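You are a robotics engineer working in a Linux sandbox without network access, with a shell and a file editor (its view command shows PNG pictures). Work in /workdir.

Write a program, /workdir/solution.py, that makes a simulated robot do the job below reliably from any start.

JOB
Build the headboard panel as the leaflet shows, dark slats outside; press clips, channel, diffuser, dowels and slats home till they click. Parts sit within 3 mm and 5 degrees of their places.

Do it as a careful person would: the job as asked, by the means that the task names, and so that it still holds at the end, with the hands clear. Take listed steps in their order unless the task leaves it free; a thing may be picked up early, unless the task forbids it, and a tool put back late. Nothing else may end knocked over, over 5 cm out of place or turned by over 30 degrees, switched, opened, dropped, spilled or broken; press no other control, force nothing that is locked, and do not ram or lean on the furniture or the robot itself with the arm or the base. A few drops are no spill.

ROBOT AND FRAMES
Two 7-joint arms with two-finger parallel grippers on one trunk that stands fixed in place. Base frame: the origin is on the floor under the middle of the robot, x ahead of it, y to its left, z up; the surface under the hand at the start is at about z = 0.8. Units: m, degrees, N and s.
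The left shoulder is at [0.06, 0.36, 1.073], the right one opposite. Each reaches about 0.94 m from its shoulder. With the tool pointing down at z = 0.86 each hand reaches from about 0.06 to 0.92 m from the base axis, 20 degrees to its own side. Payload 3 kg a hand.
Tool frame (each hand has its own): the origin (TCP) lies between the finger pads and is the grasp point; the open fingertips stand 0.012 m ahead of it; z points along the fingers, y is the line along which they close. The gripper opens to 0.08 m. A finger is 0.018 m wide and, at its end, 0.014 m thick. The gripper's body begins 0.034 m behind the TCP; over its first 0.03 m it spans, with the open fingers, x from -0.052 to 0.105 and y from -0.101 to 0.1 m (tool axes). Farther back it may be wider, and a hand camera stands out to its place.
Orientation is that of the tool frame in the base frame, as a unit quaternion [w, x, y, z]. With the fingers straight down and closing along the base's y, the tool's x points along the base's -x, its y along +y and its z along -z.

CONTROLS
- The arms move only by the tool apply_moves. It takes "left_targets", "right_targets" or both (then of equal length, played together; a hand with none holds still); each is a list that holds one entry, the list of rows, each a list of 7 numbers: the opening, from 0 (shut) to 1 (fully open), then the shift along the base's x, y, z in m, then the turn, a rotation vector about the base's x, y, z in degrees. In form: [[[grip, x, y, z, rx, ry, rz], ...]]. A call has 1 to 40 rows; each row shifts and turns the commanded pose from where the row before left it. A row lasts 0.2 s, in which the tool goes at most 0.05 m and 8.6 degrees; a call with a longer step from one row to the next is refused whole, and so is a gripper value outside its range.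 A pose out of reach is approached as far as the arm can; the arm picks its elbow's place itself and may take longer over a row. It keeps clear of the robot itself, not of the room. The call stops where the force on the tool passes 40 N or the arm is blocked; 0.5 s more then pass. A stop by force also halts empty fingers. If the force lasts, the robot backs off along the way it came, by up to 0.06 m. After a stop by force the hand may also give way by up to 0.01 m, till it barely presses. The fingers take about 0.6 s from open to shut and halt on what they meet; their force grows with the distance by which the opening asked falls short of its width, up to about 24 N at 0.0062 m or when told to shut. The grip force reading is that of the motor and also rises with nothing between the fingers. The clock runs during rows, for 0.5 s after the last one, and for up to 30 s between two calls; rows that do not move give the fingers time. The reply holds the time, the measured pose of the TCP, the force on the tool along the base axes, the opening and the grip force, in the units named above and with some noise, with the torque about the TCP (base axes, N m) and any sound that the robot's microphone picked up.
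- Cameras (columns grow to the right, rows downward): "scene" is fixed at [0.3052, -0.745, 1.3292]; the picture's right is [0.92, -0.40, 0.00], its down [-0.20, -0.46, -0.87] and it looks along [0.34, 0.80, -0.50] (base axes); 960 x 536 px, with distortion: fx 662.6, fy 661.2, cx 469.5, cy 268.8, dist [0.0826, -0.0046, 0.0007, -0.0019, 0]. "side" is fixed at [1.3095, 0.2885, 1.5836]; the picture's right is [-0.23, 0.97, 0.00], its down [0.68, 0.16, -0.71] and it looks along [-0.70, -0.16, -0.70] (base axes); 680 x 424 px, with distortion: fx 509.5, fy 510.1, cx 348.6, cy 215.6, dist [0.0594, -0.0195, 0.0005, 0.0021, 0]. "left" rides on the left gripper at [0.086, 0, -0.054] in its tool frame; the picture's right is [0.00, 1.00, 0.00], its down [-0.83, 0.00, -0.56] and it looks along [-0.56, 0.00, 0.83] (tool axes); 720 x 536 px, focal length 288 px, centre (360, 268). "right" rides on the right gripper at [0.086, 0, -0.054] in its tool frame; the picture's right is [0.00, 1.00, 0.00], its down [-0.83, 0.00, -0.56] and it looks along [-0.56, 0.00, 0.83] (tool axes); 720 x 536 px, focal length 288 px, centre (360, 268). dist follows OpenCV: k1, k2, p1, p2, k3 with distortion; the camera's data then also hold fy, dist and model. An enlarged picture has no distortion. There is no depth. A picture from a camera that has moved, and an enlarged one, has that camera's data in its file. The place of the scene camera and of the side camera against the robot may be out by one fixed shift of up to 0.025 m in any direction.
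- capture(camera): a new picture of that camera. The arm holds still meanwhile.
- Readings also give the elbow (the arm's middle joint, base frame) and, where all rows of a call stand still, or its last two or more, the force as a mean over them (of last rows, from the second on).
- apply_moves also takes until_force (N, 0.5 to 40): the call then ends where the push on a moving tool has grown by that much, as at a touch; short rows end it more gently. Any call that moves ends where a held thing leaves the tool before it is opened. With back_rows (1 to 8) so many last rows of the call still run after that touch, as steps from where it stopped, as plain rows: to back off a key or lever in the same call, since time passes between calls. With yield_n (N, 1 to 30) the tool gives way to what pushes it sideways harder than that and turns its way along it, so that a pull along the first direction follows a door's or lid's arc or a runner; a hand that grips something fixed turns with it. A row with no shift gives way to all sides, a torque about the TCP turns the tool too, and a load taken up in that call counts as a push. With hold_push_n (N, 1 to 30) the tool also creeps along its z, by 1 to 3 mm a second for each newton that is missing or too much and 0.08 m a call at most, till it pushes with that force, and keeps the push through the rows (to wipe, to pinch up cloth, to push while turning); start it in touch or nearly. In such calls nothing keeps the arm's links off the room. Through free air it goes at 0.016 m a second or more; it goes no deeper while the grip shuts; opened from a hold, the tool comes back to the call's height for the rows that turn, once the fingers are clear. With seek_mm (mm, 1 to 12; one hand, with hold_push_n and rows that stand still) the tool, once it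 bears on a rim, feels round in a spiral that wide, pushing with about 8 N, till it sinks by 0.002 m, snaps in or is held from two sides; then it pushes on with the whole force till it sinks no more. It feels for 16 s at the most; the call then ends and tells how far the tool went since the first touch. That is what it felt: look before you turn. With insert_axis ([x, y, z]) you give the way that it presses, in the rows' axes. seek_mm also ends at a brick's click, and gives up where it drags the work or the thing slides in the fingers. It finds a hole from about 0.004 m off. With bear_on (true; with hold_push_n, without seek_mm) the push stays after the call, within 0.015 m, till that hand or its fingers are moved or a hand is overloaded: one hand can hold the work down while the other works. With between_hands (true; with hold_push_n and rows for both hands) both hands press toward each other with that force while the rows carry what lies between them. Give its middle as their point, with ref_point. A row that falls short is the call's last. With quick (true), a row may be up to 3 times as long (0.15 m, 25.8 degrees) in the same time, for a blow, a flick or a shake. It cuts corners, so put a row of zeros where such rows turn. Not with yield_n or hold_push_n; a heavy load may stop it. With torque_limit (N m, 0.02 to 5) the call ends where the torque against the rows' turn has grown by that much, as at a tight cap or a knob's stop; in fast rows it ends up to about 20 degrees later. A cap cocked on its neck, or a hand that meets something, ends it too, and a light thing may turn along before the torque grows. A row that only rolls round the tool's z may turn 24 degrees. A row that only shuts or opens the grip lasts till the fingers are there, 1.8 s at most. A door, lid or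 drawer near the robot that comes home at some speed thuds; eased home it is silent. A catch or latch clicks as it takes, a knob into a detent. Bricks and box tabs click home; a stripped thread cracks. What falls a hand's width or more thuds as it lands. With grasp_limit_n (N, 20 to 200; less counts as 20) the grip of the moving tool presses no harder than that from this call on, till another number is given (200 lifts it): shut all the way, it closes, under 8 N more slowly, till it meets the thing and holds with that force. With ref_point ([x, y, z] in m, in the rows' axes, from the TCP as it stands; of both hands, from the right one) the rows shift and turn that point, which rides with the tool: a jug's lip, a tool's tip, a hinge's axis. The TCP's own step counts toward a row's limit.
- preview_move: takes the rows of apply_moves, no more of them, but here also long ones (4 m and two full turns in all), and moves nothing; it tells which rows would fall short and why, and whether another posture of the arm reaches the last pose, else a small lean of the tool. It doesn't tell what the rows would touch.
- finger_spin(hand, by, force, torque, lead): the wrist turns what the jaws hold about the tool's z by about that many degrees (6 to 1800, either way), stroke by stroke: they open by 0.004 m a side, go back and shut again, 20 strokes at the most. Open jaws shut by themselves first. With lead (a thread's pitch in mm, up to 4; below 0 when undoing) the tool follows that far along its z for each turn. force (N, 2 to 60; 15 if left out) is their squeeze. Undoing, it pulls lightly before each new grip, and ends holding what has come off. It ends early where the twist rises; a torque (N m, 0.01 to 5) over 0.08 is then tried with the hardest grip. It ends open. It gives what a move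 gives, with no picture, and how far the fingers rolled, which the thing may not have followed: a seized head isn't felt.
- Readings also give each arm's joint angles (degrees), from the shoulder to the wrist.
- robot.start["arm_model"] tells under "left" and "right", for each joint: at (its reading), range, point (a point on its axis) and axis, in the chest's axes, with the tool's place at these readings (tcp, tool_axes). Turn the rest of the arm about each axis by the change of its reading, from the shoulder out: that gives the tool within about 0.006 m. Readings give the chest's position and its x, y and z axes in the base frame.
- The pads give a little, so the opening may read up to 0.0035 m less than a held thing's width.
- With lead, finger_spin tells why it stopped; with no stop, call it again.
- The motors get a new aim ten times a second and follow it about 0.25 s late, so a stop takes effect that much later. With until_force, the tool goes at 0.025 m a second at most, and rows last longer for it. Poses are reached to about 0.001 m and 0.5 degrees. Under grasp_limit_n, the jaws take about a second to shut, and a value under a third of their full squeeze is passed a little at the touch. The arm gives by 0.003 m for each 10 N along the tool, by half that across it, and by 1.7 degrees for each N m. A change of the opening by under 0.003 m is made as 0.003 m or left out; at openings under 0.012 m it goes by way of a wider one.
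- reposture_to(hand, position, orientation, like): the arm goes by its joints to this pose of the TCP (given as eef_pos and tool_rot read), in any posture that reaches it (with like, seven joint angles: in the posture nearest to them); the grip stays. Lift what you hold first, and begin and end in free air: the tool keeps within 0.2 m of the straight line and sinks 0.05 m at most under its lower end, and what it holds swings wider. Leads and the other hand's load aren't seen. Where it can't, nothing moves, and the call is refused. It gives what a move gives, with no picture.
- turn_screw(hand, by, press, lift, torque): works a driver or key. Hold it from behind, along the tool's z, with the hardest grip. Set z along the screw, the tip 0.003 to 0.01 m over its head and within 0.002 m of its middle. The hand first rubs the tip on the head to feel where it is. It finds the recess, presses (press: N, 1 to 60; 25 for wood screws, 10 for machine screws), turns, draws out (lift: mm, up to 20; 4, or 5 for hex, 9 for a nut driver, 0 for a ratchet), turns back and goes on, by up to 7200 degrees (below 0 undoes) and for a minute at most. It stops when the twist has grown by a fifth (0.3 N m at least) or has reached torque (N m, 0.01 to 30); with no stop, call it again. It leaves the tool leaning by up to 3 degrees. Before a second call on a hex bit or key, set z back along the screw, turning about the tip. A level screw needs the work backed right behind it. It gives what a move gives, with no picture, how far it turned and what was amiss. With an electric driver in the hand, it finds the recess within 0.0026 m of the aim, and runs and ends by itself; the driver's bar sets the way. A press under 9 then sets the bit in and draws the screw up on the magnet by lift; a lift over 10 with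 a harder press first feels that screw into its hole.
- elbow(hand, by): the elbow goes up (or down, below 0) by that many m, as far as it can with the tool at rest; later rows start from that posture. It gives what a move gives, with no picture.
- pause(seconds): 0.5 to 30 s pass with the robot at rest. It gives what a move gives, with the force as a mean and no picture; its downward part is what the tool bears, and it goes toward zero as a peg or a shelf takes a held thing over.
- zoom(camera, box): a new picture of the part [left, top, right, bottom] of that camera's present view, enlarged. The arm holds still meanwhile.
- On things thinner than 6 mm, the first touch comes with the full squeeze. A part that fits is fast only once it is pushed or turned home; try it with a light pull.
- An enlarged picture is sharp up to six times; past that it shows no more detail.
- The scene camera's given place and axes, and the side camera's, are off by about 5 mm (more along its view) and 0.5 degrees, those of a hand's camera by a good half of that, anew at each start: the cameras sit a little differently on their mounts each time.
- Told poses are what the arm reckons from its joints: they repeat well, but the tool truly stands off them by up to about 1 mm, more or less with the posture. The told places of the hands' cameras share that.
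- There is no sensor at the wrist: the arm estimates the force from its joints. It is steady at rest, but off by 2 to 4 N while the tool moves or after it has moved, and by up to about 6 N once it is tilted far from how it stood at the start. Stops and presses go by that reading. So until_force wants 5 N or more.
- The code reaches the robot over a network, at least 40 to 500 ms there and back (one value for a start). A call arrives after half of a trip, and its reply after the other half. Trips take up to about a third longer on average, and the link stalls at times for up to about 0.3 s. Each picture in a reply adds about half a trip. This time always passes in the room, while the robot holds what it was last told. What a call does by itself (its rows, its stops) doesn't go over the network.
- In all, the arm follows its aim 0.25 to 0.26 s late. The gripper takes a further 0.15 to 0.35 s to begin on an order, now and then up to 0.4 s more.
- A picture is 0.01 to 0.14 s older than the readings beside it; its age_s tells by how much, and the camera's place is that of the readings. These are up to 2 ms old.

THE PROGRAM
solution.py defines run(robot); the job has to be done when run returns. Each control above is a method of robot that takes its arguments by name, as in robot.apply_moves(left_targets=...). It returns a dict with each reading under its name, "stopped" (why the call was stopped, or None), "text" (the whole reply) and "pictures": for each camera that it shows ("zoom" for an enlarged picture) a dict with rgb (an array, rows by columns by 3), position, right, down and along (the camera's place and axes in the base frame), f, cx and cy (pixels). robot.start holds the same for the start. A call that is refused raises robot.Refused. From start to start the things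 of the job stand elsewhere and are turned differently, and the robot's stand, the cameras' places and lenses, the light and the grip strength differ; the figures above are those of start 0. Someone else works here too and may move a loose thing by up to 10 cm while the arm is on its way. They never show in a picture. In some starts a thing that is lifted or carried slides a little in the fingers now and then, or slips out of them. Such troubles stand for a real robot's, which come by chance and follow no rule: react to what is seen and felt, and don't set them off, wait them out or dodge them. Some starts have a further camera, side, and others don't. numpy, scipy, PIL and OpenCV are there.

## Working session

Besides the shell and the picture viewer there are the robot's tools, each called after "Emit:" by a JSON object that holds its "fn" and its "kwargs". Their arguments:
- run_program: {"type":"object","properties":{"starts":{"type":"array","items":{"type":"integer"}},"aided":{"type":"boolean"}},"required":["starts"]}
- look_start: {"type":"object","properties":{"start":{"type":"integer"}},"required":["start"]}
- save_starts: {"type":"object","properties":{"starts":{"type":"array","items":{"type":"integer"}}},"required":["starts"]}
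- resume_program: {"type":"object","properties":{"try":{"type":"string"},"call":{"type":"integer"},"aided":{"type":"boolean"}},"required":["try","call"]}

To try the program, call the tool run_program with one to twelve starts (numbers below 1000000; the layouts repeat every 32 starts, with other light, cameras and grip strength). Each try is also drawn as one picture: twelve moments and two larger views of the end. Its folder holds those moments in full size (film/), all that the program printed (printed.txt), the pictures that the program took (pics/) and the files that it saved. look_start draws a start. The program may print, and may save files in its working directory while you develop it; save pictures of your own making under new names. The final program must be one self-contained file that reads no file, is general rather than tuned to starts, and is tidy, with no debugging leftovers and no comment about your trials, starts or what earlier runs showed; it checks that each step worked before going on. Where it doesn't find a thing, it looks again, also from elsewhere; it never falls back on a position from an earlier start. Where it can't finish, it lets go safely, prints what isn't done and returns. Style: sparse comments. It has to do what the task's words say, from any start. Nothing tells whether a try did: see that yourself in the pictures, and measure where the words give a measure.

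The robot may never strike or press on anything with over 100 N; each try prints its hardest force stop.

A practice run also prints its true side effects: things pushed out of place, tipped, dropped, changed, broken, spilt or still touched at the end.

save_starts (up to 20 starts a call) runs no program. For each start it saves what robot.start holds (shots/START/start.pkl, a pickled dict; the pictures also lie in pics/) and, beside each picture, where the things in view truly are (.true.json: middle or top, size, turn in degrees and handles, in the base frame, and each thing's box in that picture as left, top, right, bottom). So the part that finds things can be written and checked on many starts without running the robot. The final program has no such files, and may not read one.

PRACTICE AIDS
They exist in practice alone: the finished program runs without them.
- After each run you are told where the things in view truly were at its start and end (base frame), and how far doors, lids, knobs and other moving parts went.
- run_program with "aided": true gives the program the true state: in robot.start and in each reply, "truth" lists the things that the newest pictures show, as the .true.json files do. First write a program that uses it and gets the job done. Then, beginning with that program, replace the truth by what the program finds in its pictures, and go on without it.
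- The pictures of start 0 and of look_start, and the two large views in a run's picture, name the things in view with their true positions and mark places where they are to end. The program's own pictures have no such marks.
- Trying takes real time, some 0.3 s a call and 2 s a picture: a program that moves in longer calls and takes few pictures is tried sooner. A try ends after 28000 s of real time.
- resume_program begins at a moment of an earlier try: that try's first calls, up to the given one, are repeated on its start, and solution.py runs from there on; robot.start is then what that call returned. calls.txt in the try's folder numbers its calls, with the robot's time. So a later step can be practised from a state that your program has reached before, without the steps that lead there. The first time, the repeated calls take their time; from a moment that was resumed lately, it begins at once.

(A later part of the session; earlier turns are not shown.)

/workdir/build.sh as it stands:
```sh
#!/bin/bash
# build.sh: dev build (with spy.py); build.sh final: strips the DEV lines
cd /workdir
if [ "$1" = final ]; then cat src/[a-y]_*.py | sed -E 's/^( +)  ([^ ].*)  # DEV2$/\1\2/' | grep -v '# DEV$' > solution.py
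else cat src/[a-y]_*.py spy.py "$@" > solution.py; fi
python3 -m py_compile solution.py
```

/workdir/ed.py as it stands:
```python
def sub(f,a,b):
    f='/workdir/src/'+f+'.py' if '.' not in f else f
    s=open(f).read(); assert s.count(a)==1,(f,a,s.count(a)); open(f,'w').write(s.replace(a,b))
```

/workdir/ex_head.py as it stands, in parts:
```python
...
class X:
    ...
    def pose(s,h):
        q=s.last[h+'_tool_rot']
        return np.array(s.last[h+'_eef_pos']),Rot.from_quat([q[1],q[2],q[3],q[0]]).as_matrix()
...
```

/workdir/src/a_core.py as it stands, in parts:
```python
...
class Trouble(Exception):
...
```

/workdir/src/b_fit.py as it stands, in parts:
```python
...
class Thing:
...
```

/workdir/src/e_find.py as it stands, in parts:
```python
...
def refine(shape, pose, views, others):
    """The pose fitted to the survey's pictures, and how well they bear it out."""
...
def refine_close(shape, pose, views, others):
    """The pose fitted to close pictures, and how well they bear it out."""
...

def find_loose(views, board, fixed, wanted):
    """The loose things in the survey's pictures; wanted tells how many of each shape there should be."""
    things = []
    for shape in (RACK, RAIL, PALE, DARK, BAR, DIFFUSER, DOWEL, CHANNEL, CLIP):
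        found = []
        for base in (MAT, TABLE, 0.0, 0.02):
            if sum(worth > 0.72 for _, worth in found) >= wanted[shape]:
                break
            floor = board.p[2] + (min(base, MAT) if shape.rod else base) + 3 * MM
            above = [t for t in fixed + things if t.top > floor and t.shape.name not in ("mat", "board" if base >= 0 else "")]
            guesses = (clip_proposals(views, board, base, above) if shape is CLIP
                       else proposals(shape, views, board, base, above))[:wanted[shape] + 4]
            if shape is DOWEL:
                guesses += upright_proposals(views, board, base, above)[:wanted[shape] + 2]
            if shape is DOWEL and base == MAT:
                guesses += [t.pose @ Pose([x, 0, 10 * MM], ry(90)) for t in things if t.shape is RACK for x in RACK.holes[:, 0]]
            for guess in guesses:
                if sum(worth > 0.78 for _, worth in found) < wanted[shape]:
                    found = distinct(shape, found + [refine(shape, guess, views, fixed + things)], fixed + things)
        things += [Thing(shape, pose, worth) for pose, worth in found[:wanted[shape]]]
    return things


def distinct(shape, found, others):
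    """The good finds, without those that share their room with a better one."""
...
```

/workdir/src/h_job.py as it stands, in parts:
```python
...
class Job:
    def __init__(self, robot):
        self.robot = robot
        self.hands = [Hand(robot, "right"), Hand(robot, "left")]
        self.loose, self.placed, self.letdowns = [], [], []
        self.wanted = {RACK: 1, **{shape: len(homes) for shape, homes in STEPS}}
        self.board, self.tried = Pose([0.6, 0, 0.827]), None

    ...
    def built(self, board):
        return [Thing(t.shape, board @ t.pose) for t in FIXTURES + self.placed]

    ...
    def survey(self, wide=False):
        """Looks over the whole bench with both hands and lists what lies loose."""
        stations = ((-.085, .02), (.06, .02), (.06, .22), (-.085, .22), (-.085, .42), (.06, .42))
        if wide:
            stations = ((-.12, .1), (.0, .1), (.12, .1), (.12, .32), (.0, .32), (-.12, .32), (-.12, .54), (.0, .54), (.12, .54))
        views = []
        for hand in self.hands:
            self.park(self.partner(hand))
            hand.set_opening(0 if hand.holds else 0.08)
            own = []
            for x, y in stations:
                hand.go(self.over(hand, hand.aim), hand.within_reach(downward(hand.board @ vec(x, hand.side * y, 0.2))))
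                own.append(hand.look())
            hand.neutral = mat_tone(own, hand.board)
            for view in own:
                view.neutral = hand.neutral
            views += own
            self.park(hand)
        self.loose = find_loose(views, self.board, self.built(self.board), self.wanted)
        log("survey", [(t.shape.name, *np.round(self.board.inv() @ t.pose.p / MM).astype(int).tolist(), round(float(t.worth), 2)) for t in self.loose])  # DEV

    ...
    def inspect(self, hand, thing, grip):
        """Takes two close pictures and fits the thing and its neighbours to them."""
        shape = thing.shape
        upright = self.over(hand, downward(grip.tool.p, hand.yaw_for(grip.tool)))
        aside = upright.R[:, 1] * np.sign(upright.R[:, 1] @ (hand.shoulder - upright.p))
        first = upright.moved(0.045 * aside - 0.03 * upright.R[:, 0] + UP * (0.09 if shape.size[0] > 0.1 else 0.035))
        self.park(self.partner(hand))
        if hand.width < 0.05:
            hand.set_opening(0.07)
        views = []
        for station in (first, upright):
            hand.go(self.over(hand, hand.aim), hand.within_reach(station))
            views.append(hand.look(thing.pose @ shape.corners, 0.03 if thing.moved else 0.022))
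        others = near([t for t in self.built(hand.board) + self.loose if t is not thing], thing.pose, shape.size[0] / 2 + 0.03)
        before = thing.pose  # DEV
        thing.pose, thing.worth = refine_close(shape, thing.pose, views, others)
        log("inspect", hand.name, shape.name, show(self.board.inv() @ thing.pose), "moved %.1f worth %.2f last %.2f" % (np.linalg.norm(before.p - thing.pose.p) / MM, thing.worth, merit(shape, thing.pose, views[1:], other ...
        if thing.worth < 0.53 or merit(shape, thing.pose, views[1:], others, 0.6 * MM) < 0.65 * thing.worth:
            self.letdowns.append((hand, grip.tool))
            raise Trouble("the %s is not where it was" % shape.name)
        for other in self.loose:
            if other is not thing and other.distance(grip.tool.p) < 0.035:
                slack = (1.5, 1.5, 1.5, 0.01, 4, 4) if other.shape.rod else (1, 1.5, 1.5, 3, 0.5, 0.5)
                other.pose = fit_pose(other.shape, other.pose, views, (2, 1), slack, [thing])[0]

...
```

```bash
cd /workdir && python3 - <<'E'
from ed import sub
sub('e_find','''def find_loose(views, board, fixed, wanted):
    """The loose things in the survey's pictures; wanted tells how many of each shape there should be."""''','''def find_loose(views, board, fixed, wanted, mirages=()):
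    """The loose things in the survey's pictures, so many of each shape as are wanted; known mirages rank last."""''')
sub('e_find','''                    found = distinct(shape, found + [refine(shape, guess, views, fixed + things)], fixed + things)
''','''                    pose, worth = refine(shape, guess, views, fixed + things)
                    doubt = 0.15 * any(t.shape is shape and np.linalg.norm(t.pose.p - pose.p) < 0.012 for t in mirages)
                    doubt += 0.05 * (abs(pose.R[2, 0]) > 0.85)
                    found = distinct(shape, found + [(pose, max(worth - doubt, min(worth, 0.63)))], fixed + things)
''')
sub('h_job','''self.loose, self.placed, self.letdowns = [], [], []''','''self.loose, self.placed, self.letdowns, self.mirages = [], [], [], []''')
sub('h_job','''self.built(self.board), self.wanted)''','''self.built(self.board), self.wanted, self.mirages)''')
sub('h_job','''        before = thing.pose  # DEV
        thing.pose, thing.worth = refine_close(''','''        before = thing.pose
        thing.pose, thing.worth = refine_close(''')
sub('h_job','''            self.letdowns.append((hand, grip.tool))
            raise Trouble("the %s is not where it was" % shape.name)''','''            self.letdowns.append((hand, grip.tool))
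            self.mirages.append(Thing(shape, before))
            raise Trouble("the %s is not where it was" % shape.name)''')
E
./build.sh; cat resume.txt
```

```text
/workdir/runs/022_start99/state_0933.pkl
```

Emit:
{"fn": "resume_program", "kwargs": {"try": "022_start99", "call": 933}}

```text
start 99: the program ran to its end; ended at 3126 s after 477 calls; force stops 3, the hardest at 46 N; side effects: none; picture: runs/023_start99/film.png
truly, at the start (base frame, m): oak edge rail middle [0.69, -0.245, 0.82], turned 0.0 degrees; oak edge rail middle [0.69, -0.3, 0.82], turned 0.0 degrees; yellow diode bar middle [0.725, -0.137, 0.813], turned -90.0 degrees; steel channel clip middle [0.532, -0.027, 0.814], turned 62.0 degrees; steel channel clip middle [0.582, -0.134, 0.817], turned -87.0 degrees; aluminium light channel middle [0.725, -0.085, 0.816], turned -90.0 degrees; opal diffuser middle [0.725, -0.189, 0.815], turned -90.0 degrees; slat dowel middle [0.822, 0.402, 0.814], turned 57.0 degrees; slat dowel middle [0.701, 0.422, 0.814], turned -21.0 degrees; slat dowel middle [0.673, 0.418, 0.814], turned -78.0 degrees; slat dowel middle [0.779, 0.575, 0.805], turned -106.0 degrees; slat dowel middle [0.609, 0.309, 0.814], turned 55.0 degrees; slat dowel middle [0.525, 0.291, 0.805], turned 143.0 degrees; slat dowel middle [0.644, 0.389, 0.814], turned 88.0 degrees; slat dowel middle [0.523, 0.47, 0.805], turned 130.0 degrees; pale oak slat middle [0.643, 0.565, 0.816], turned -9.0 degrees
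truly, at the end (base frame, m): oak edge rail middle [0.6, 0.15, 0.838], turned 91.0 degrees; oak edge rail middle [0.816, 0.151, 0.838], turned 90.0 degrees; yellow diode bar middle [0.709, 0.151, 0.837], turned -89.0 degrees; steel channel clip middle [0.763, 0.151, 0.835], turned 90.0 degrees; steel channel clip middle [0.653, 0.15, 0.835], turned 91.0 degrees; aluminium light channel middle [0.708, 0.15, 0.839], turned -89.0 degrees; opal diffuser middle [0.708, 0.15, 0.85], turned -89.0 degrees; slat dowel middle [0.769, 0.047, 0.83], turned -11.0 degrees; slat dowel middle [0.648, 0.202, 0.83], turned -14.0 degrees; slat dowel middle [0.769, 0.099, 0.83], turned 15.0 degrees; slat dowel middle [0.649, 0.046, 0.831], turned -42.0 degrees; slat dowel middle [0.752, 0.203, 0.842], turned 13.0 degrees; slat dowel middle [0.768, 0.203, 0.83], turned -104.0 degrees; slat dowel middle [0.648, 0.254, 0.83], turned 15.0 degrees; slat dowel middle [0.649, 0.098, 0.831], turned -164.0 degrees; pale oak slat middle [0.656, 0.615, 0.816], turned -8.0 degrees
Stopped, because something is in the way of the fingers at the dowel. Not fitted: 1 x dowel, 2 x pale slat, 2 x dark slat.
```

```bash
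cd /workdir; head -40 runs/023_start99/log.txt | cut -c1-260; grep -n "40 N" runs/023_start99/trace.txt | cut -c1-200
```

```text
 933 --- advance dowel 1 cpu 2
 933 TROUBLE no dowel is found that can be gripped
 966 survey [('rack', -115, 280, -13, 0.97), ('pale slat', 35, 255, -9, 0.95), ('pale slat', -47, 465, -12, 0.9), ('dark slat', 35, 190, -9, 0.94), ('dark slat', 126, 374, -9, 0.9), ('dowel', -4, -42, 15, 0.8)]
 966 --- advance dowel 1 cpu 17
 970 inspect left dowel [ -4.1 -42.1  15.2] yaw 169.0 rv [121.6  11.8] moved 0.2 worth 0.92 last 0.91
 970 plan left dowel direct score 14.9 margin 5.0 opening 20.0 [ -4.  -42.1  30.6] yaw -11.0 rv [-0.   0.2]
 974 picked left dowel width 8.6 of 10.0 off [ 0.1  0.3 -0.2]
 979 held left dowel [ 0.2 -0.  15.2] -> [ 4.3 -0.1 15.4] turn [-0.  24.2 -0. ] worth 0.89
 979 board left [-1.9  1.4  0. ] yaw -0.07 q 0.16
 979 set down left dowel [46.9 90.5 15.6] yaw 180.0 rv [132.4   0.1] tilt -20
 985 --- advance dowel 1 cpu 19
 990 inspect left dowel [44.9 91.2 15. ] yaw -157.8 rv [-115.1   22.8] moved 2.2 worth 0.91 last 0.89
 990 plan left dowel direct score 20.0 margin 5.0 opening 20.0 [44.9 91.2 30.4] yaw -7.8 rv [-0.1  0.1]
 993 picked left dowel width 8.8 of 10.0 off [ 0.4  0.1 -0.5]
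 998 held left dowel [ 0.4 -0.  14.9] -> [ 0.8  0.1 14.9] turn [-0.1  0.5  0. ] worth 0.94
 998 board left [ 1.9 -2.9 -0.2] yaw -0.05 q 0.13
1001 held left dowel [ 0.8  0.1 14.9] -> [ 0.8  0.1 14.9] turn [ 0.  0. -0.] worth 0.93
1001 board left [-0.8  2.  -0.1] yaw -0.02 q 0.25
1004 held left dowel [ 0.8  0.1 14.9] -> [ 1.1  0.1 15.1] turn [-0.1  0.8 -0. ] worth 0.90
1004 board left [1.2 3.  0.1] yaw -0.21 q 0.21
1012    hover [-0.2 -0.3 15. ] F [ 0.2 -0.8 -1.2] w 8.8 snaps 0 
1013    touch [ 0.1  0.2 11.7] F [ 0.3 -0.4 -0.3] w 8.8 snaps 0 stopped in row 5 (left hand): the force on the tool changed 
1014    dither [ 1.5  0.6 11.6] F [-3.2  0.7  8.9] w 8.8 snaps 0 
1015    seek [ 0.6 -1.6  8.7] F [ 3.4 -2.6  5.9] w 8.8 snaps 0 
1020 held left dowel [ 1.1  0.1 15.1] -> [ 1.3  0.  13.6] turn [ 0.1  0.4 -0. ] worth 0.94
1020 board left [ 1.7  1.2 -0.2] yaw -0.15 q 0.34
1028    hover [-0.4  0.1 14.9] F [ 0.4 -0.3 -1.9] w 8.8 snaps 0 
1029    touch [-0.4  0.1 11.6] F [ 1.  -0.6 -1.2] w 8.8 snaps 0 stopped in row 5 (left hand): the force on the tool changed 
1030    dither [ 0.5  0.1 11.7] F [-1.   0.3  6.8] w 8.8 snaps 0 
1031    seek [-0.9 -0.7  7.9] F [ 3.1 -2.6  5.7] w 8.8 snaps 0 
1032    push 13 [-1.  -0.7  7.9] F [ 2.3 -1.2 13.7] w 8.8 snaps 0 
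1033    push 18 [-1.1 -0.6  6.8] F [-0.1 -0.2 17.4] w 9.0 snaps 0 
1039 board left [1.9 2.8 0.2] yaw 0.04 q 0.25
1039 placed dowel gaps [ 0.  -0.4 10.   0.1 -0.3 10. ] worth 0.84 felt False
1042    top [ 0.6 -0.2 11.5] [-1.6  0.3  7.2] 0 
1043    top [ 0.5 -0.2 11.4] [-1.8  0.2 12.9] 0 
1044    top [ 1.1 -0.4 11.5] [-2.2  1.2 19.4] 0 
1045    top [ 1.  -0.4 11.4] [-2.9  0.9 27.7] 0 
1046    top [ 1.6 -0.8 11.4] [-4.   1.  33.7] 0 
1047    top [ 2.7 -0.5 11.7] [ 0.7 -1.   1.2] 0 stopped in row 3 (left hand): the force on the tool passed its limit a
```

View /workdir/runs/023_start99/film.png

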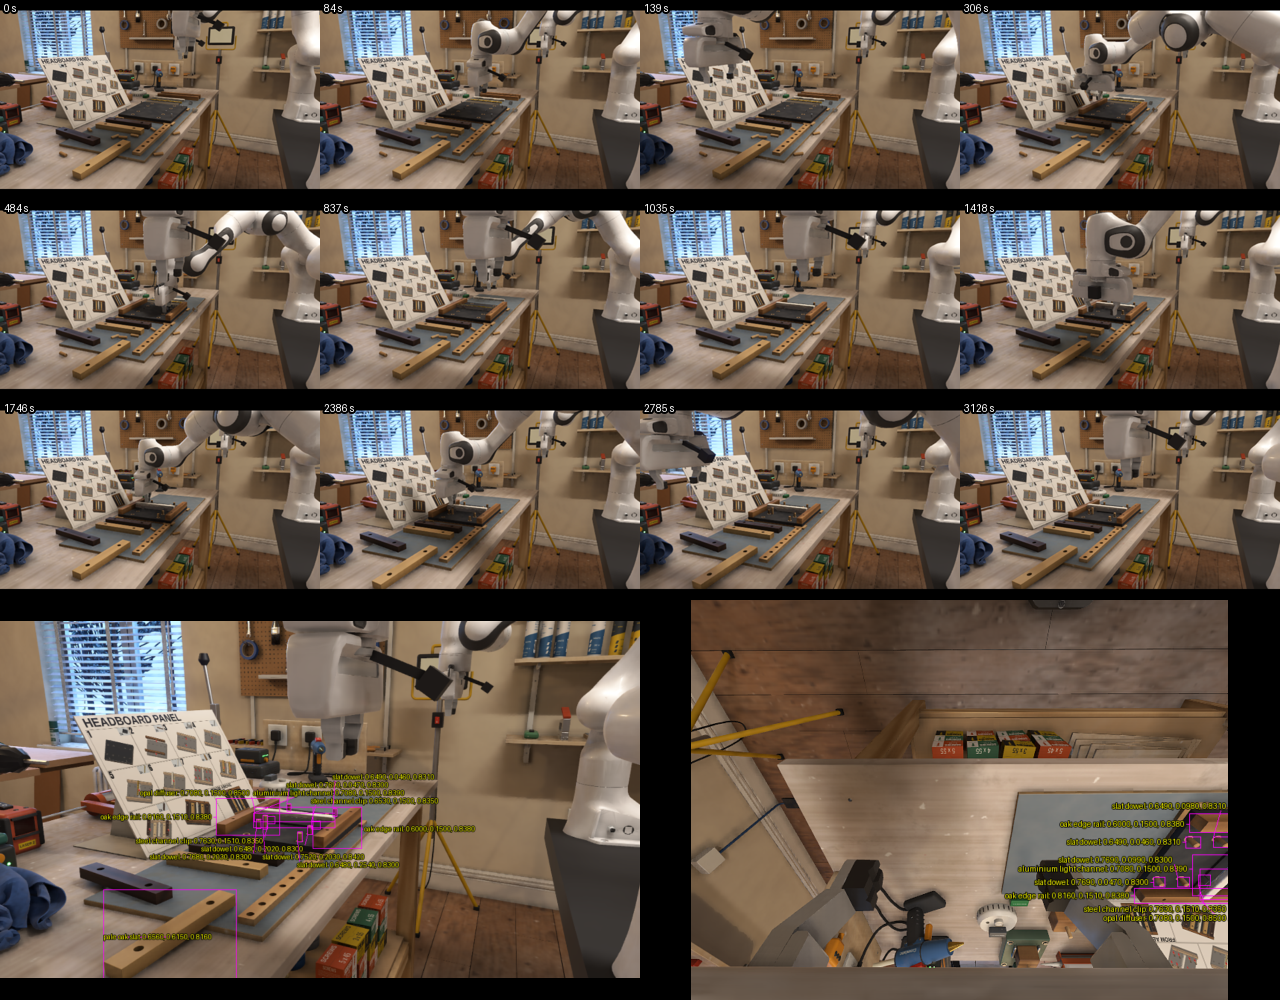

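```bash
cd /workdir && ls && wc -l src/*.py
```

```text
__pycache__
build.sh
cal1.py
cal2.py
cal3.py
cal4.py
cal5.py
calib_0.pkl
calib_2.pkl
dev.py
dims.py
dims2.py
dry.py
ed.py
ex1.py
ex2.py
ex3.py
ex4.py
ex5.py
ex6.py
ex7.py
ex_head.py
ex_util.py
kin.py
lay.py
lg.sh
lib.py
m.png
m2.png
montage.py
pics
resume.txt
runs
rv.py
shots
slides.py
sol_020.py
sol_021.py
sol_022.py
solution.py
spy.py
src
st.py
start0
sv.py
t.py
t2.py
tcol.py
tf.py
theld.py
treg.py
tsurvey.py
v1.py
v2.py
  176 src/a_core.py
  220 src/b_fit.py
  184 src/c_hand.py
  115 src/d_board.py
  257 src/e_find.py
   26 src/f_job.py
  186 src/g_plan.py
  543 src/h_job.py
 1707 total
```

```bash
cd /workdir && ls runs/023_start99 && sed -n 1,80p runs/023_start99/trace.txt | cut -c1-220
```

```text
calls.txt
film
film.png
log.txt
pics
printed.txt
solution.py
state_0933.pkl
state_0966.pkl
state_0985.pkl
state_1110.pkl
state_1162.pkl
state_1202.pkl
state_1254.pkl
state_1296.pkl
state_1300.pkl
state_1353.pkl
state_1393.pkl
state_1397.pkl
trace.txt
views.pkl
934 t2131 cpu2 run/complete/recover/wait r [ 449.9 -380.9 1060.2] F [-0.9 -1.8  0.8] w24.5 [10.0, -28.0, -12.0, 148.0, -6.0, 60.0, 2.0]  
935 t2133 cpu2 complete/recover/go/play r [ 449.9 -380.9 1060.3] F [-0.8 -1.8  0.8] w24.5 [10.0, -28.0, -12.0, 148.0, -6.0, 60.0, 2.0]  
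936 t2134 cpu2 run/complete/recover/wait r [ 449.9 -380.9 1060.2] F [-0.9 -1.9  0.9] w24.5 [10.0, -28.0, -12.0, 148.0, -6.0, 60.0, 2.0]  
937 t2136 cpu2 complete/recover/go/play l [751.1 111.7 905.1] F [-0.6 -1.6 -0.7] w48.4 [22.0, 44.0, -4.0, 78.0, 3.0, 58.0, 18.0]  
938 t2140 cpu2 recover/park/go/play l [ 449.3  579.9 1059.6] F [-0.4 -1.  -1.3] w48.4 [-4.0, -18.0, -24.0, 138.0, -8.0, 58.0, -22.0]  
939 t2143 cpu2 complete/survey/set_opening/play r [ 449.9 -381.1 1060.1] F [-1.  -0.9 -0.4] w79.7 [10.0, -28.0, -12.0, 148.0, -6.0, 60.0, 2.0]  
940 t2147 cpu2 complete/survey/go/play r [ 605.6   79.8 1027.5] F [-1.4 -1.9  0.9] w79.7 [31.0, 30.0, 10.0, 84.0, -5.0, 67.0, 42.0]  
942 t2150 cpu2 complete/survey/go/play r [ 710.5   53.8 1027.4] F [-1.  -2.9  0. ] w79.7 [29.0, 48.0, 7.0, 52.0, -5.0, 80.0, 34.0]  
944 t2153 cpu2 complete/survey/go/play r [ 751.3 -120.2 1027.5] F [-0.3 -0.9  1.6] w79.7 [15.0, 36.0, 5.0, 72.0, -3.0, 71.0, 21.0]  
946 t2156 cpu2 complete/survey/go/play r [ 606.2 -120.  1026.8] F [ 0.5 -1.6  1. ] w79.7 [17.0, 11.0, 8.0, 112.0, -1.0, 58.0, 25.0]  
948 t2160 cpu2 complete/survey/go/play r [ 606.5 -320.1 1027.3] F [-1.8 -1.8 -1. ] w79.7 [5.0, 3.0, -1.0, 122.0, 0.0, 55.0, 4.0]  
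950 t2163 cpu2 complete/survey/go/play r [ 751.8 -319.9 1027.3] F [ 0.2 -2.5  1.7] w79.7 [4.0, 28.0, -1.0, 86.0, 1.0, 66.0, 3.0]  
952 t2167 cpu2 survey/park/go/play r [ 450.8 -380.5 1059.5] F [-0.5 -2.1  1. ] w79.7 [3.0, -27.0, -5.0, 148.0, -3.0, 59.0, -1.0]  
953 t2169 cpu2 complete/survey/set_opening/play l [ 449.4  580.1 1059.5] F [ 0.  -1.6 -1.5] w79.9 [-4.0, -18.0, -24.0, 138.0, -8.0, 58.0, -22.0]  
954 t2173 cpu2 complete/survey/go/play l [ 605.3  119.7 1026.5] F [-0.4 -0.5  0. ] w79.9 [18.0, 10.0, 6.0, 112.0, -1.0, 58.0, 25.0]  
956 t2177 cpu2 complete/survey/go/play l [ 750.6  120.1 1026.8] F [-0.2 -0.4 -1.2] w79.9 [18.0, 36.0, 1.0, 73.0, -1.0, 71.0, 20.0]  
958 t2180 cpu2 complete/survey/go/play l [ 750.5  320.  1026.6] F [-0.4 -0.8 -0.3] w79.9 [5.0, 28.0, -2.0, 87.0, 1.0, 66.0, 3.0]  
960 t2183 cpu2 complete/survey/go/play l [ 605.3  320.3 1026.1] F [-0.4 -1.2 -0.8] w79.9 [6.0, 2.0, -2.0, 122.0, 0.0, 55.0, 4.0]  
962 t2187 cpu2 complete/survey/go/play l [ 605.9  520.3 1026.6] F [-0.6 -0.5 -1.1] w79.9 [-5.0, 6.0, -11.0, 118.0, 2.0, 56.0, -17.0]  
964 t2190 cpu2 complete/survey/go/play l [ 750.6  519.6 1026.2] F [-0.5 -0.5 -1.7] w79.9 [-6.0, 31.0, -9.0, 81.0, 5.0, 68.0, -16.0]  
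966 t2194 cpu2 survey/park/go/play l [ 448.6  579.4 1059.3] F [ 0.1 -0.8 -1.2] w79.9 [-12.0, -17.0, -16.0, 138.0, -5.0, 58.0, -25.0]  
967 t2212 cpu17 advance/inspect/go/play l [710.3 105.  919.1] F [-0.6 -1.6 -0.4] w79.9 [16.0, 35.0, 6.0, 91.0, -5.0, 54.0, 29.0]  
969 t2215 cpu17 advance/inspect/go/play l [684.   57.4 883.9] F [ 0.5  0.  -0.5] w79.9 [20.0, 38.0, 7.0, 93.0, -6.0, 50.0, 34.0]  
971 t2219 cpu18 advance/pick/go/play l [684.3  57.6 883.9] F [-0.1 -1.1 -1.3] w19.6 [18.0, 38.0, 10.0, 93.0, -8.0, 50.0, 20.0]  
972 t2222 cpu18 pick/creep/feel/play l [684.1  57.6 857.2] F [ 0.1 -0.7 -0.2] w19.6 [18.0, 40.0, 9.0, 93.0, -8.0, 48.0, 20.0] {'until_force': 7} 
973 t2223 cpu18 advance/pick/settle/play l [685.5  57.3 857.4] F [ 0.6 -0.6 -0.9] w19.6 [17.9, 40.5, 9.4, 92.2, -8.3, 47.7, 19.7] {'until_force': 9} 
974 t2225 cpu18 advance/pick/set_opening/play l [685.5  57.3 857.2] F [ 0.6 -0.6 -0.9] w8.6 [18.0, 40.0, 9.0, 92.0, -8.0, 48.0, 20.0]  
975 t2227 cpu18 pick/creep/feel/play l [685.6  57.4 873.1] F [ 0.2 -1.3 -1.2] w8.6 [18.0, 39.0, 10.0, 92.0, -8.0, 49.0, 20.0] {'until_force': 9} 
976 t2229 cpu18 pick/carry/go/play l [685.6  57.3 884.7] F [-0.9 -1.  -0.1] w8.6 [18.0, 38.0, 10.0, 92.0, -8.0, 50.0, 19.0]  
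977 t2232 cpu18 install/carry/go/play l [750.6 165.  884.5] F [ 0.4  0.7 -0.7] w8.8 [11.0, 42.0, 6.0, 86.0, -5.0, 52.0, 19.0]  
980 t2236 cpu19 set_down/carry/go/play l [734.3 190.8 884.2] F [ 0.3 -2.  -1.6] w8.6 [14.0, 32.0, -0.0, 109.0, -13.0, 20.0, 26.0]  
981 t2238 cpu19 set_down/creep/feel/play l [734.4 190.3 863.8] F [ 0.5 -1.3 -1. ] w8.6 [15.0, 34.0, -1.0, 108.0, -13.0, 18.0, 26.0] {'until_force': 7} 
982 t2241 cpu19 advance/set_down/feel/play l [734.4 190.5 857.9] F [ 0.8 -1.  -0.8] w8.6 [15.0, 35.0, -1.0, 108.0, -14.0, 18.0, 26.0] {'until_force': 5} ["stopped in row 6 (left hand): the force on the tool changed by as
983 t2243 cpu19 set_down/let_go/set_opening/play l [734.5 190.5 857.9] F [ 0.7 -1.1 -0.8] w20.7 [15.0, 35.0, -1.0, 108.0, -14.0, 18.0, 26.0]  
984 t2245 cpu19 set_down/let_go/feel/play l [724.8 190.5 884.2] F [ 1.5 -1.9 -1.3] w20.7 [15.0, 31.0, -1.0, 111.0, -13.0, 19.0, 26.0] {'until_force': 6} 
985 t2247 cpu19 set_down/let_go/go/play l [724.9 190.4 884.3] F [ 1.5 -1.9 -1.2] w20.7 [15.0, 31.0, -1.0, 111.0, -13.0, 19.0, 26.0]  
986 t2250 cpu19 advance/inspect/set_opening/play l [724.9 190.4 884.3] F [ 1.5 -1.8 -1.3] w70.2 [15.0, 31.0, -1.0, 111.0, -13.0, 19.0, 26.0]  
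987 t2252 cpu19 advance/inspect/go/play l [768.2 234.1 919.7] F [ 0.8 -1.8 -0.8] w70.2 [6.0, 39.0, 5.0, 84.0, -4.0, 57.0, 12.0]  
989 t2255 cpu19 advance/inspect/go/play l [738.5 189.2 885. ] F [-0.2 -1.3 -1.9] w70.2 [9.0, 38.0, 6.0, 91.0, -5.0, 51.0, 17.0]  
991 t2258 cpu19 advance/pick/go/play l [735.  190.3 884.8] F [-0.3 -0.9 -1.4] w20.3 [8.0, 38.0, 7.0, 92.0, -6.0, 50.0, 10.0]  
992 t2261 cpu19 pick/creep/feel/play l [735.  190.3 856.6] F [ 0.8 -1.2 -1.4] w20.3 [8.0, 41.0, 7.0, 92.0, -6.0, 48.0, 10.0] {'until_force': 7} 
993 t2263 cpu19 advance/pick/set_opening/play l [735.  190.3 856.8] F [ 0.7 -1.1 -1.4] w8.8 [8.0, 41.0, 7.0, 92.0, -6.0, 48.0, 10.0]  
994 t2265 cpu19 pick/creep/feel/play l [735.1 190.1 873.7] F [ 1.3 -1.5 -1.5] w8.8 [8.0, 39.0, 7.0, 92.0, -6.0, 50.0, 10.0] {'until_force': 9} 
995 t2267 cpu19 pick/carry/go/play l [734.9 190.  884.4] F [ 0.4 -1.9 -1.9] w8.8 [8.0, 38.0, 7.0, 92.0, -6.0, 50.0, 10.0]  
996 t2269 cpu19 install/carry/go/play l [752.1 164.6 884.7] F [-0.1  2.3 -1.8] w8.6 [12.0, 42.0, 6.0, 85.0, -5.0, 53.0, 19.0]  
999 t2272 cpu20 install/carry/go/play l [752.6 243.1 884.7] F [ 0.1 -0.6 -1.3] w8.6 [6.0, 39.0, 5.0, 90.0, -4.0, 50.0, 12.0]  
1002 t2276 cpu20 install/carry/go/play l [753.1 163.9 885. ] F [-0.1  2.9 -1. ] w8.8 [12.0, 42.0, 5.0, 85.0, -5.0, 53.0, 19.0]  
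1005 t2279 cpu20 insert/carry/go/play l [752.4 203.2 884.7] F [ 0.3 -1.1 -2. ] w8.8 [8.0, 40.0, 5.0, 89.0, -4.0, 50.0, 15.0]  
1006 t2282 cpu20 insert/creep/feel/play l [752.5 203.1 860.6] F [ 0.5 -0.9 -1.1] w8.8 [9.0, 42.0, 5.0, 89.0, -5.0, 47.0, 15.0] {'until_force': 7} 
1007 t2283 cpu20 install/insert/settle/play l [752.5 203.1 860.5] F [ 0.5 -0.8 -1.1] w8.8 [8.7, 41.8, 5.0, 89.3, -4.7, 47.3, 15.3] {'until_force': 9} 
1008 t2284 cpu20 install/insert/settle/play l [752.1 204.4 859.5] F [ 0.4 -0.7 -0.9] w8.8 [8.6, 41.8, 4.9, 89.5, -4.7, 47.1, 15.2] {'until_force': 9} 
1009 t2286 cpu20 install/insert/settle/play l [751.7 202.8 860.8] F [ 0.5 -0.3 -1.3] w8.8 [8.7, 41.6, 5.0, 89.6, -4.7, 47.2, 15.4] {'until_force': 9} 
1010 t2287 cpu20 install/insert/settle/play l [751.7 204.1 860. ] F [ 0.2 -0.6 -0.5] w8.8 [8.6, 41.7, 4.9, 89.6, -4.7, 47.2, 15.3] {'until_force': 9} 
1011 t2288 cpu20 install/insert/settle/play l [752.1 203.1 860.2] F [ 0.5 -0.8 -1.1] w8.8 [8.7, 41.8, 5.0, 89.4, -4.7, 47.3, 15.3] {'until_force': 9} 
1012 t2289 cpu20 install/insert/settle/play l [752.1 203.2 860.2] F [ 0.2 -0.8 -1.2] w8.8 [8.7, 41.7, 5.0, 89.4, -4.7, 47.3, 15.3] {'until_force': 9} 
1013 t2291 cpu20 install/insert/feel/play l [752.4 203.7 856.9] F [ 0.3 -0.4 -0.3] w8.8 [9.0, 42.0, 5.0, 89.0, -5.0, 47.0, 15.0] {'until_force': 6} ["stopped in row 5 (left hand): the force on the tool changed by as much
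1014 t2294 cpu20 install/insert/push/play l [753.8 204.1 856.8] F [-3.2  0.7  8.9] w8.8 [9.0, 42.0, 5.0, 89.0, -5.0, 47.0, 15.0] {'hold_push_n': 7} 
1015 t2311 cpu20 install/insert/push/play l [752.9 201.9 853.9] F [ 3.4 -2.6  5.9] w8.8 [9.0, 42.0, 4.0, 90.0, -4.0, 46.0, 16.0] {'hold_push_n': 10, 'seek_mm': 3} ['the left tool went since the first touch: [-0.001, -0.0
1016 t2313 cpu20 advance/install/feel/play l [750.3 203.9 857.4] F [ 0.  -0.5 -1. ] w8.8 [9.0, 42.0, 4.0, 90.0, -4.0, 47.0, 16.0] {'until_force': 9} 
1017 t2315 cpu20 install/carry/go/play l [749.8 244.6 879.5] F [ 0.8 -0.5 -1.4] w8.8 [6.0, 38.0, 4.0, 92.0, -4.0, 48.0, 11.0]  
1018 t2317 cpu20 install/carry/go/play l [752.8 243.4 884.1] F [ 1.1 -1.1 -0.9] w8.8 [6.0, 38.0, 4.0, 91.0, -4.0, 49.0, 11.0] {'until_force': 8} 
1021 t2320 cpu20 insert/carry/go/play l [752.6 203.8 884.2] F [-0.2 -1.1 -1.8] w8.8 [9.0, 40.0, 4.0, 89.0, -4.0, 49.0, 15.0]  
1022 t2323 cpu20 insert/creep/feel/play l [752.9 203.5 858.6] F [-0.4  0.1 -1.8] w8.8 [9.0, 42.0, 4.0, 89.0, -4.0, 47.0, 15.0] {'until_force': 7} 
1023 t2324 cpu20 install/insert/settle/play l [752.9 203.5 858.6] F [-0.3  0.1 -1.8] w8.8 [9.2, 41.9, 4.3, 89.4, -4.4, 46.9, 15.1] {'until_force': 9} 
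1024 t2325 cpu20 install/insert/settle/play l [751.6 204.2 858.7] F [ 0.2  0.4 -1.6] w8.8 [9.2, 41.6, 4.3, 89.9, -4.3, 46.7, 15.1] {'until_force': 9} 
1025 t2326 cpu20 install/insert/settle/play l [751.6 203.  858.5] F [ 0.3  0.6 -1.8] w8.8 [9.3, 41.8, 4.3, 89.7, -4.4, 46.7, 15.1] {'until_force': 9} 
1026 t2328 cpu20 install/insert/settle/play l [752.6 203.6 858.3] F [-0.3 -0.1 -2.2] w8.8 [9.2, 41.9, 4.3, 89.4, -4.3, 46.9, 15.1] {'until_force': 9} 
1027 t2329 cpu20 install/insert/settle/play l [752.  203.4 858.5] F [ 0.7 -0.4 -2.1] w8.8 [9.2, 41.8, 4.3, 89.7, -4.4, 46.8, 15.1] {'until_force': 9} 
1028 t2330 cpu20 install/insert/settle/play l [752.  203.6 858.6] F [ 0.4 -0.3 -1.9] w8.8 [9.2, 41.8, 4.3, 89.7, -4.3, 46.8, 15.1] {'until_force': 9} 
1029 t2332 cpu20 install/insert/feel/play l [752.  203.6 855.3] F [ 1.  -0.6 -1.2] w8.8 [9.0, 42.0, 4.0, 90.0, -4.0, 46.0, 15.0] {'until_force': 6} ["stopped in row 5 (left hand): the force on the tool changed by as much
1030 t2335 cpu20 install/insert/push/play l [752.9 203.6 855.4] F [-1.   0.3  6.8] w8.8 [9.0, 42.0, 4.0, 90.0, -4.0, 46.0, 15.0] {'hold_push_n': 7} 
1031 t2352 cpu20 install/insert/push/play l [751.5 202.8 851.6] F [ 3.1 -2.6  5.7] w8.8 [10.0, 42.0, 4.0, 90.0, -4.0, 45.0, 16.0] {'hold_push_n': 10, 'seek_mm': 3} ['the left tool went since the first touch: [-0.0014, -0
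1032 t2354 cpu20 install/insert/push/play l [751.4 202.8 851.6] F [ 2.3 -1.2 13.7] w8.8 [10.0, 42.0, 4.0, 90.0, -4.0, 45.0, 15.0] {'hold_push_n': 13} 
1033 t2357 cpu20 install/insert/push/play l [751.3 202.9 850.5] F [-0.1 -0.2 17.4] w9.0 [10.0, 42.0, 4.0, 90.0, -4.0, 45.0, 15.0] {'hold_push_n': 18} 
1034 t2359 cpu20 insert/let_go/set_opening/play l [751.3 202.7 850.6] F [-0.1 -1.  -1.8] w14.9 [10.0, 42.0, 4.0, 90.0, -4.0, 45.0, 15.0]  
1035 t2361 cpu20 insert/let_go/ease/play l [747.7 203.6 848.2] F [-0.1 -0.7 -1.2] w14.9 [9.0, 42.0, 4.0, 91.0, -4.0, 45.0, 15.0]  
1036 t2363 cpu20 insert/let_go/feel/play l [750.2 203.3 884.8] F [ 0.1 -1.8 -1.7] w14.9 [10.0, 39.0, 4.0, 91.0, -4.0, 48.0, 15.0] {'until_force': 6} 
1037 t2365 cpu20 insert/let_go/go/play l [750.1 203.2 884.6] F [ 0.2 -2.  -1.6] w14.9 [10.0, 39.0, 4.0, 91.0, -4.0, 48.0, 15.0]  
1038 t2367 cpu20 secure/offset/go/play l [751.5 163.9 904.9] F [ 0.8 -1.2 -1.2] w48.1 [12.0, 40.0, 5.0, 84.0, -4.0, 56.0, 18.0]  
1040 t2371 cpu21 secure/press/go/play l [751.6 203.7 884.5] F [-0.7 -0.8 -1.5] w0.0 [9.0, 40.0, 4.0, 88.0, -4.0, 52.0, 14.0]  
```

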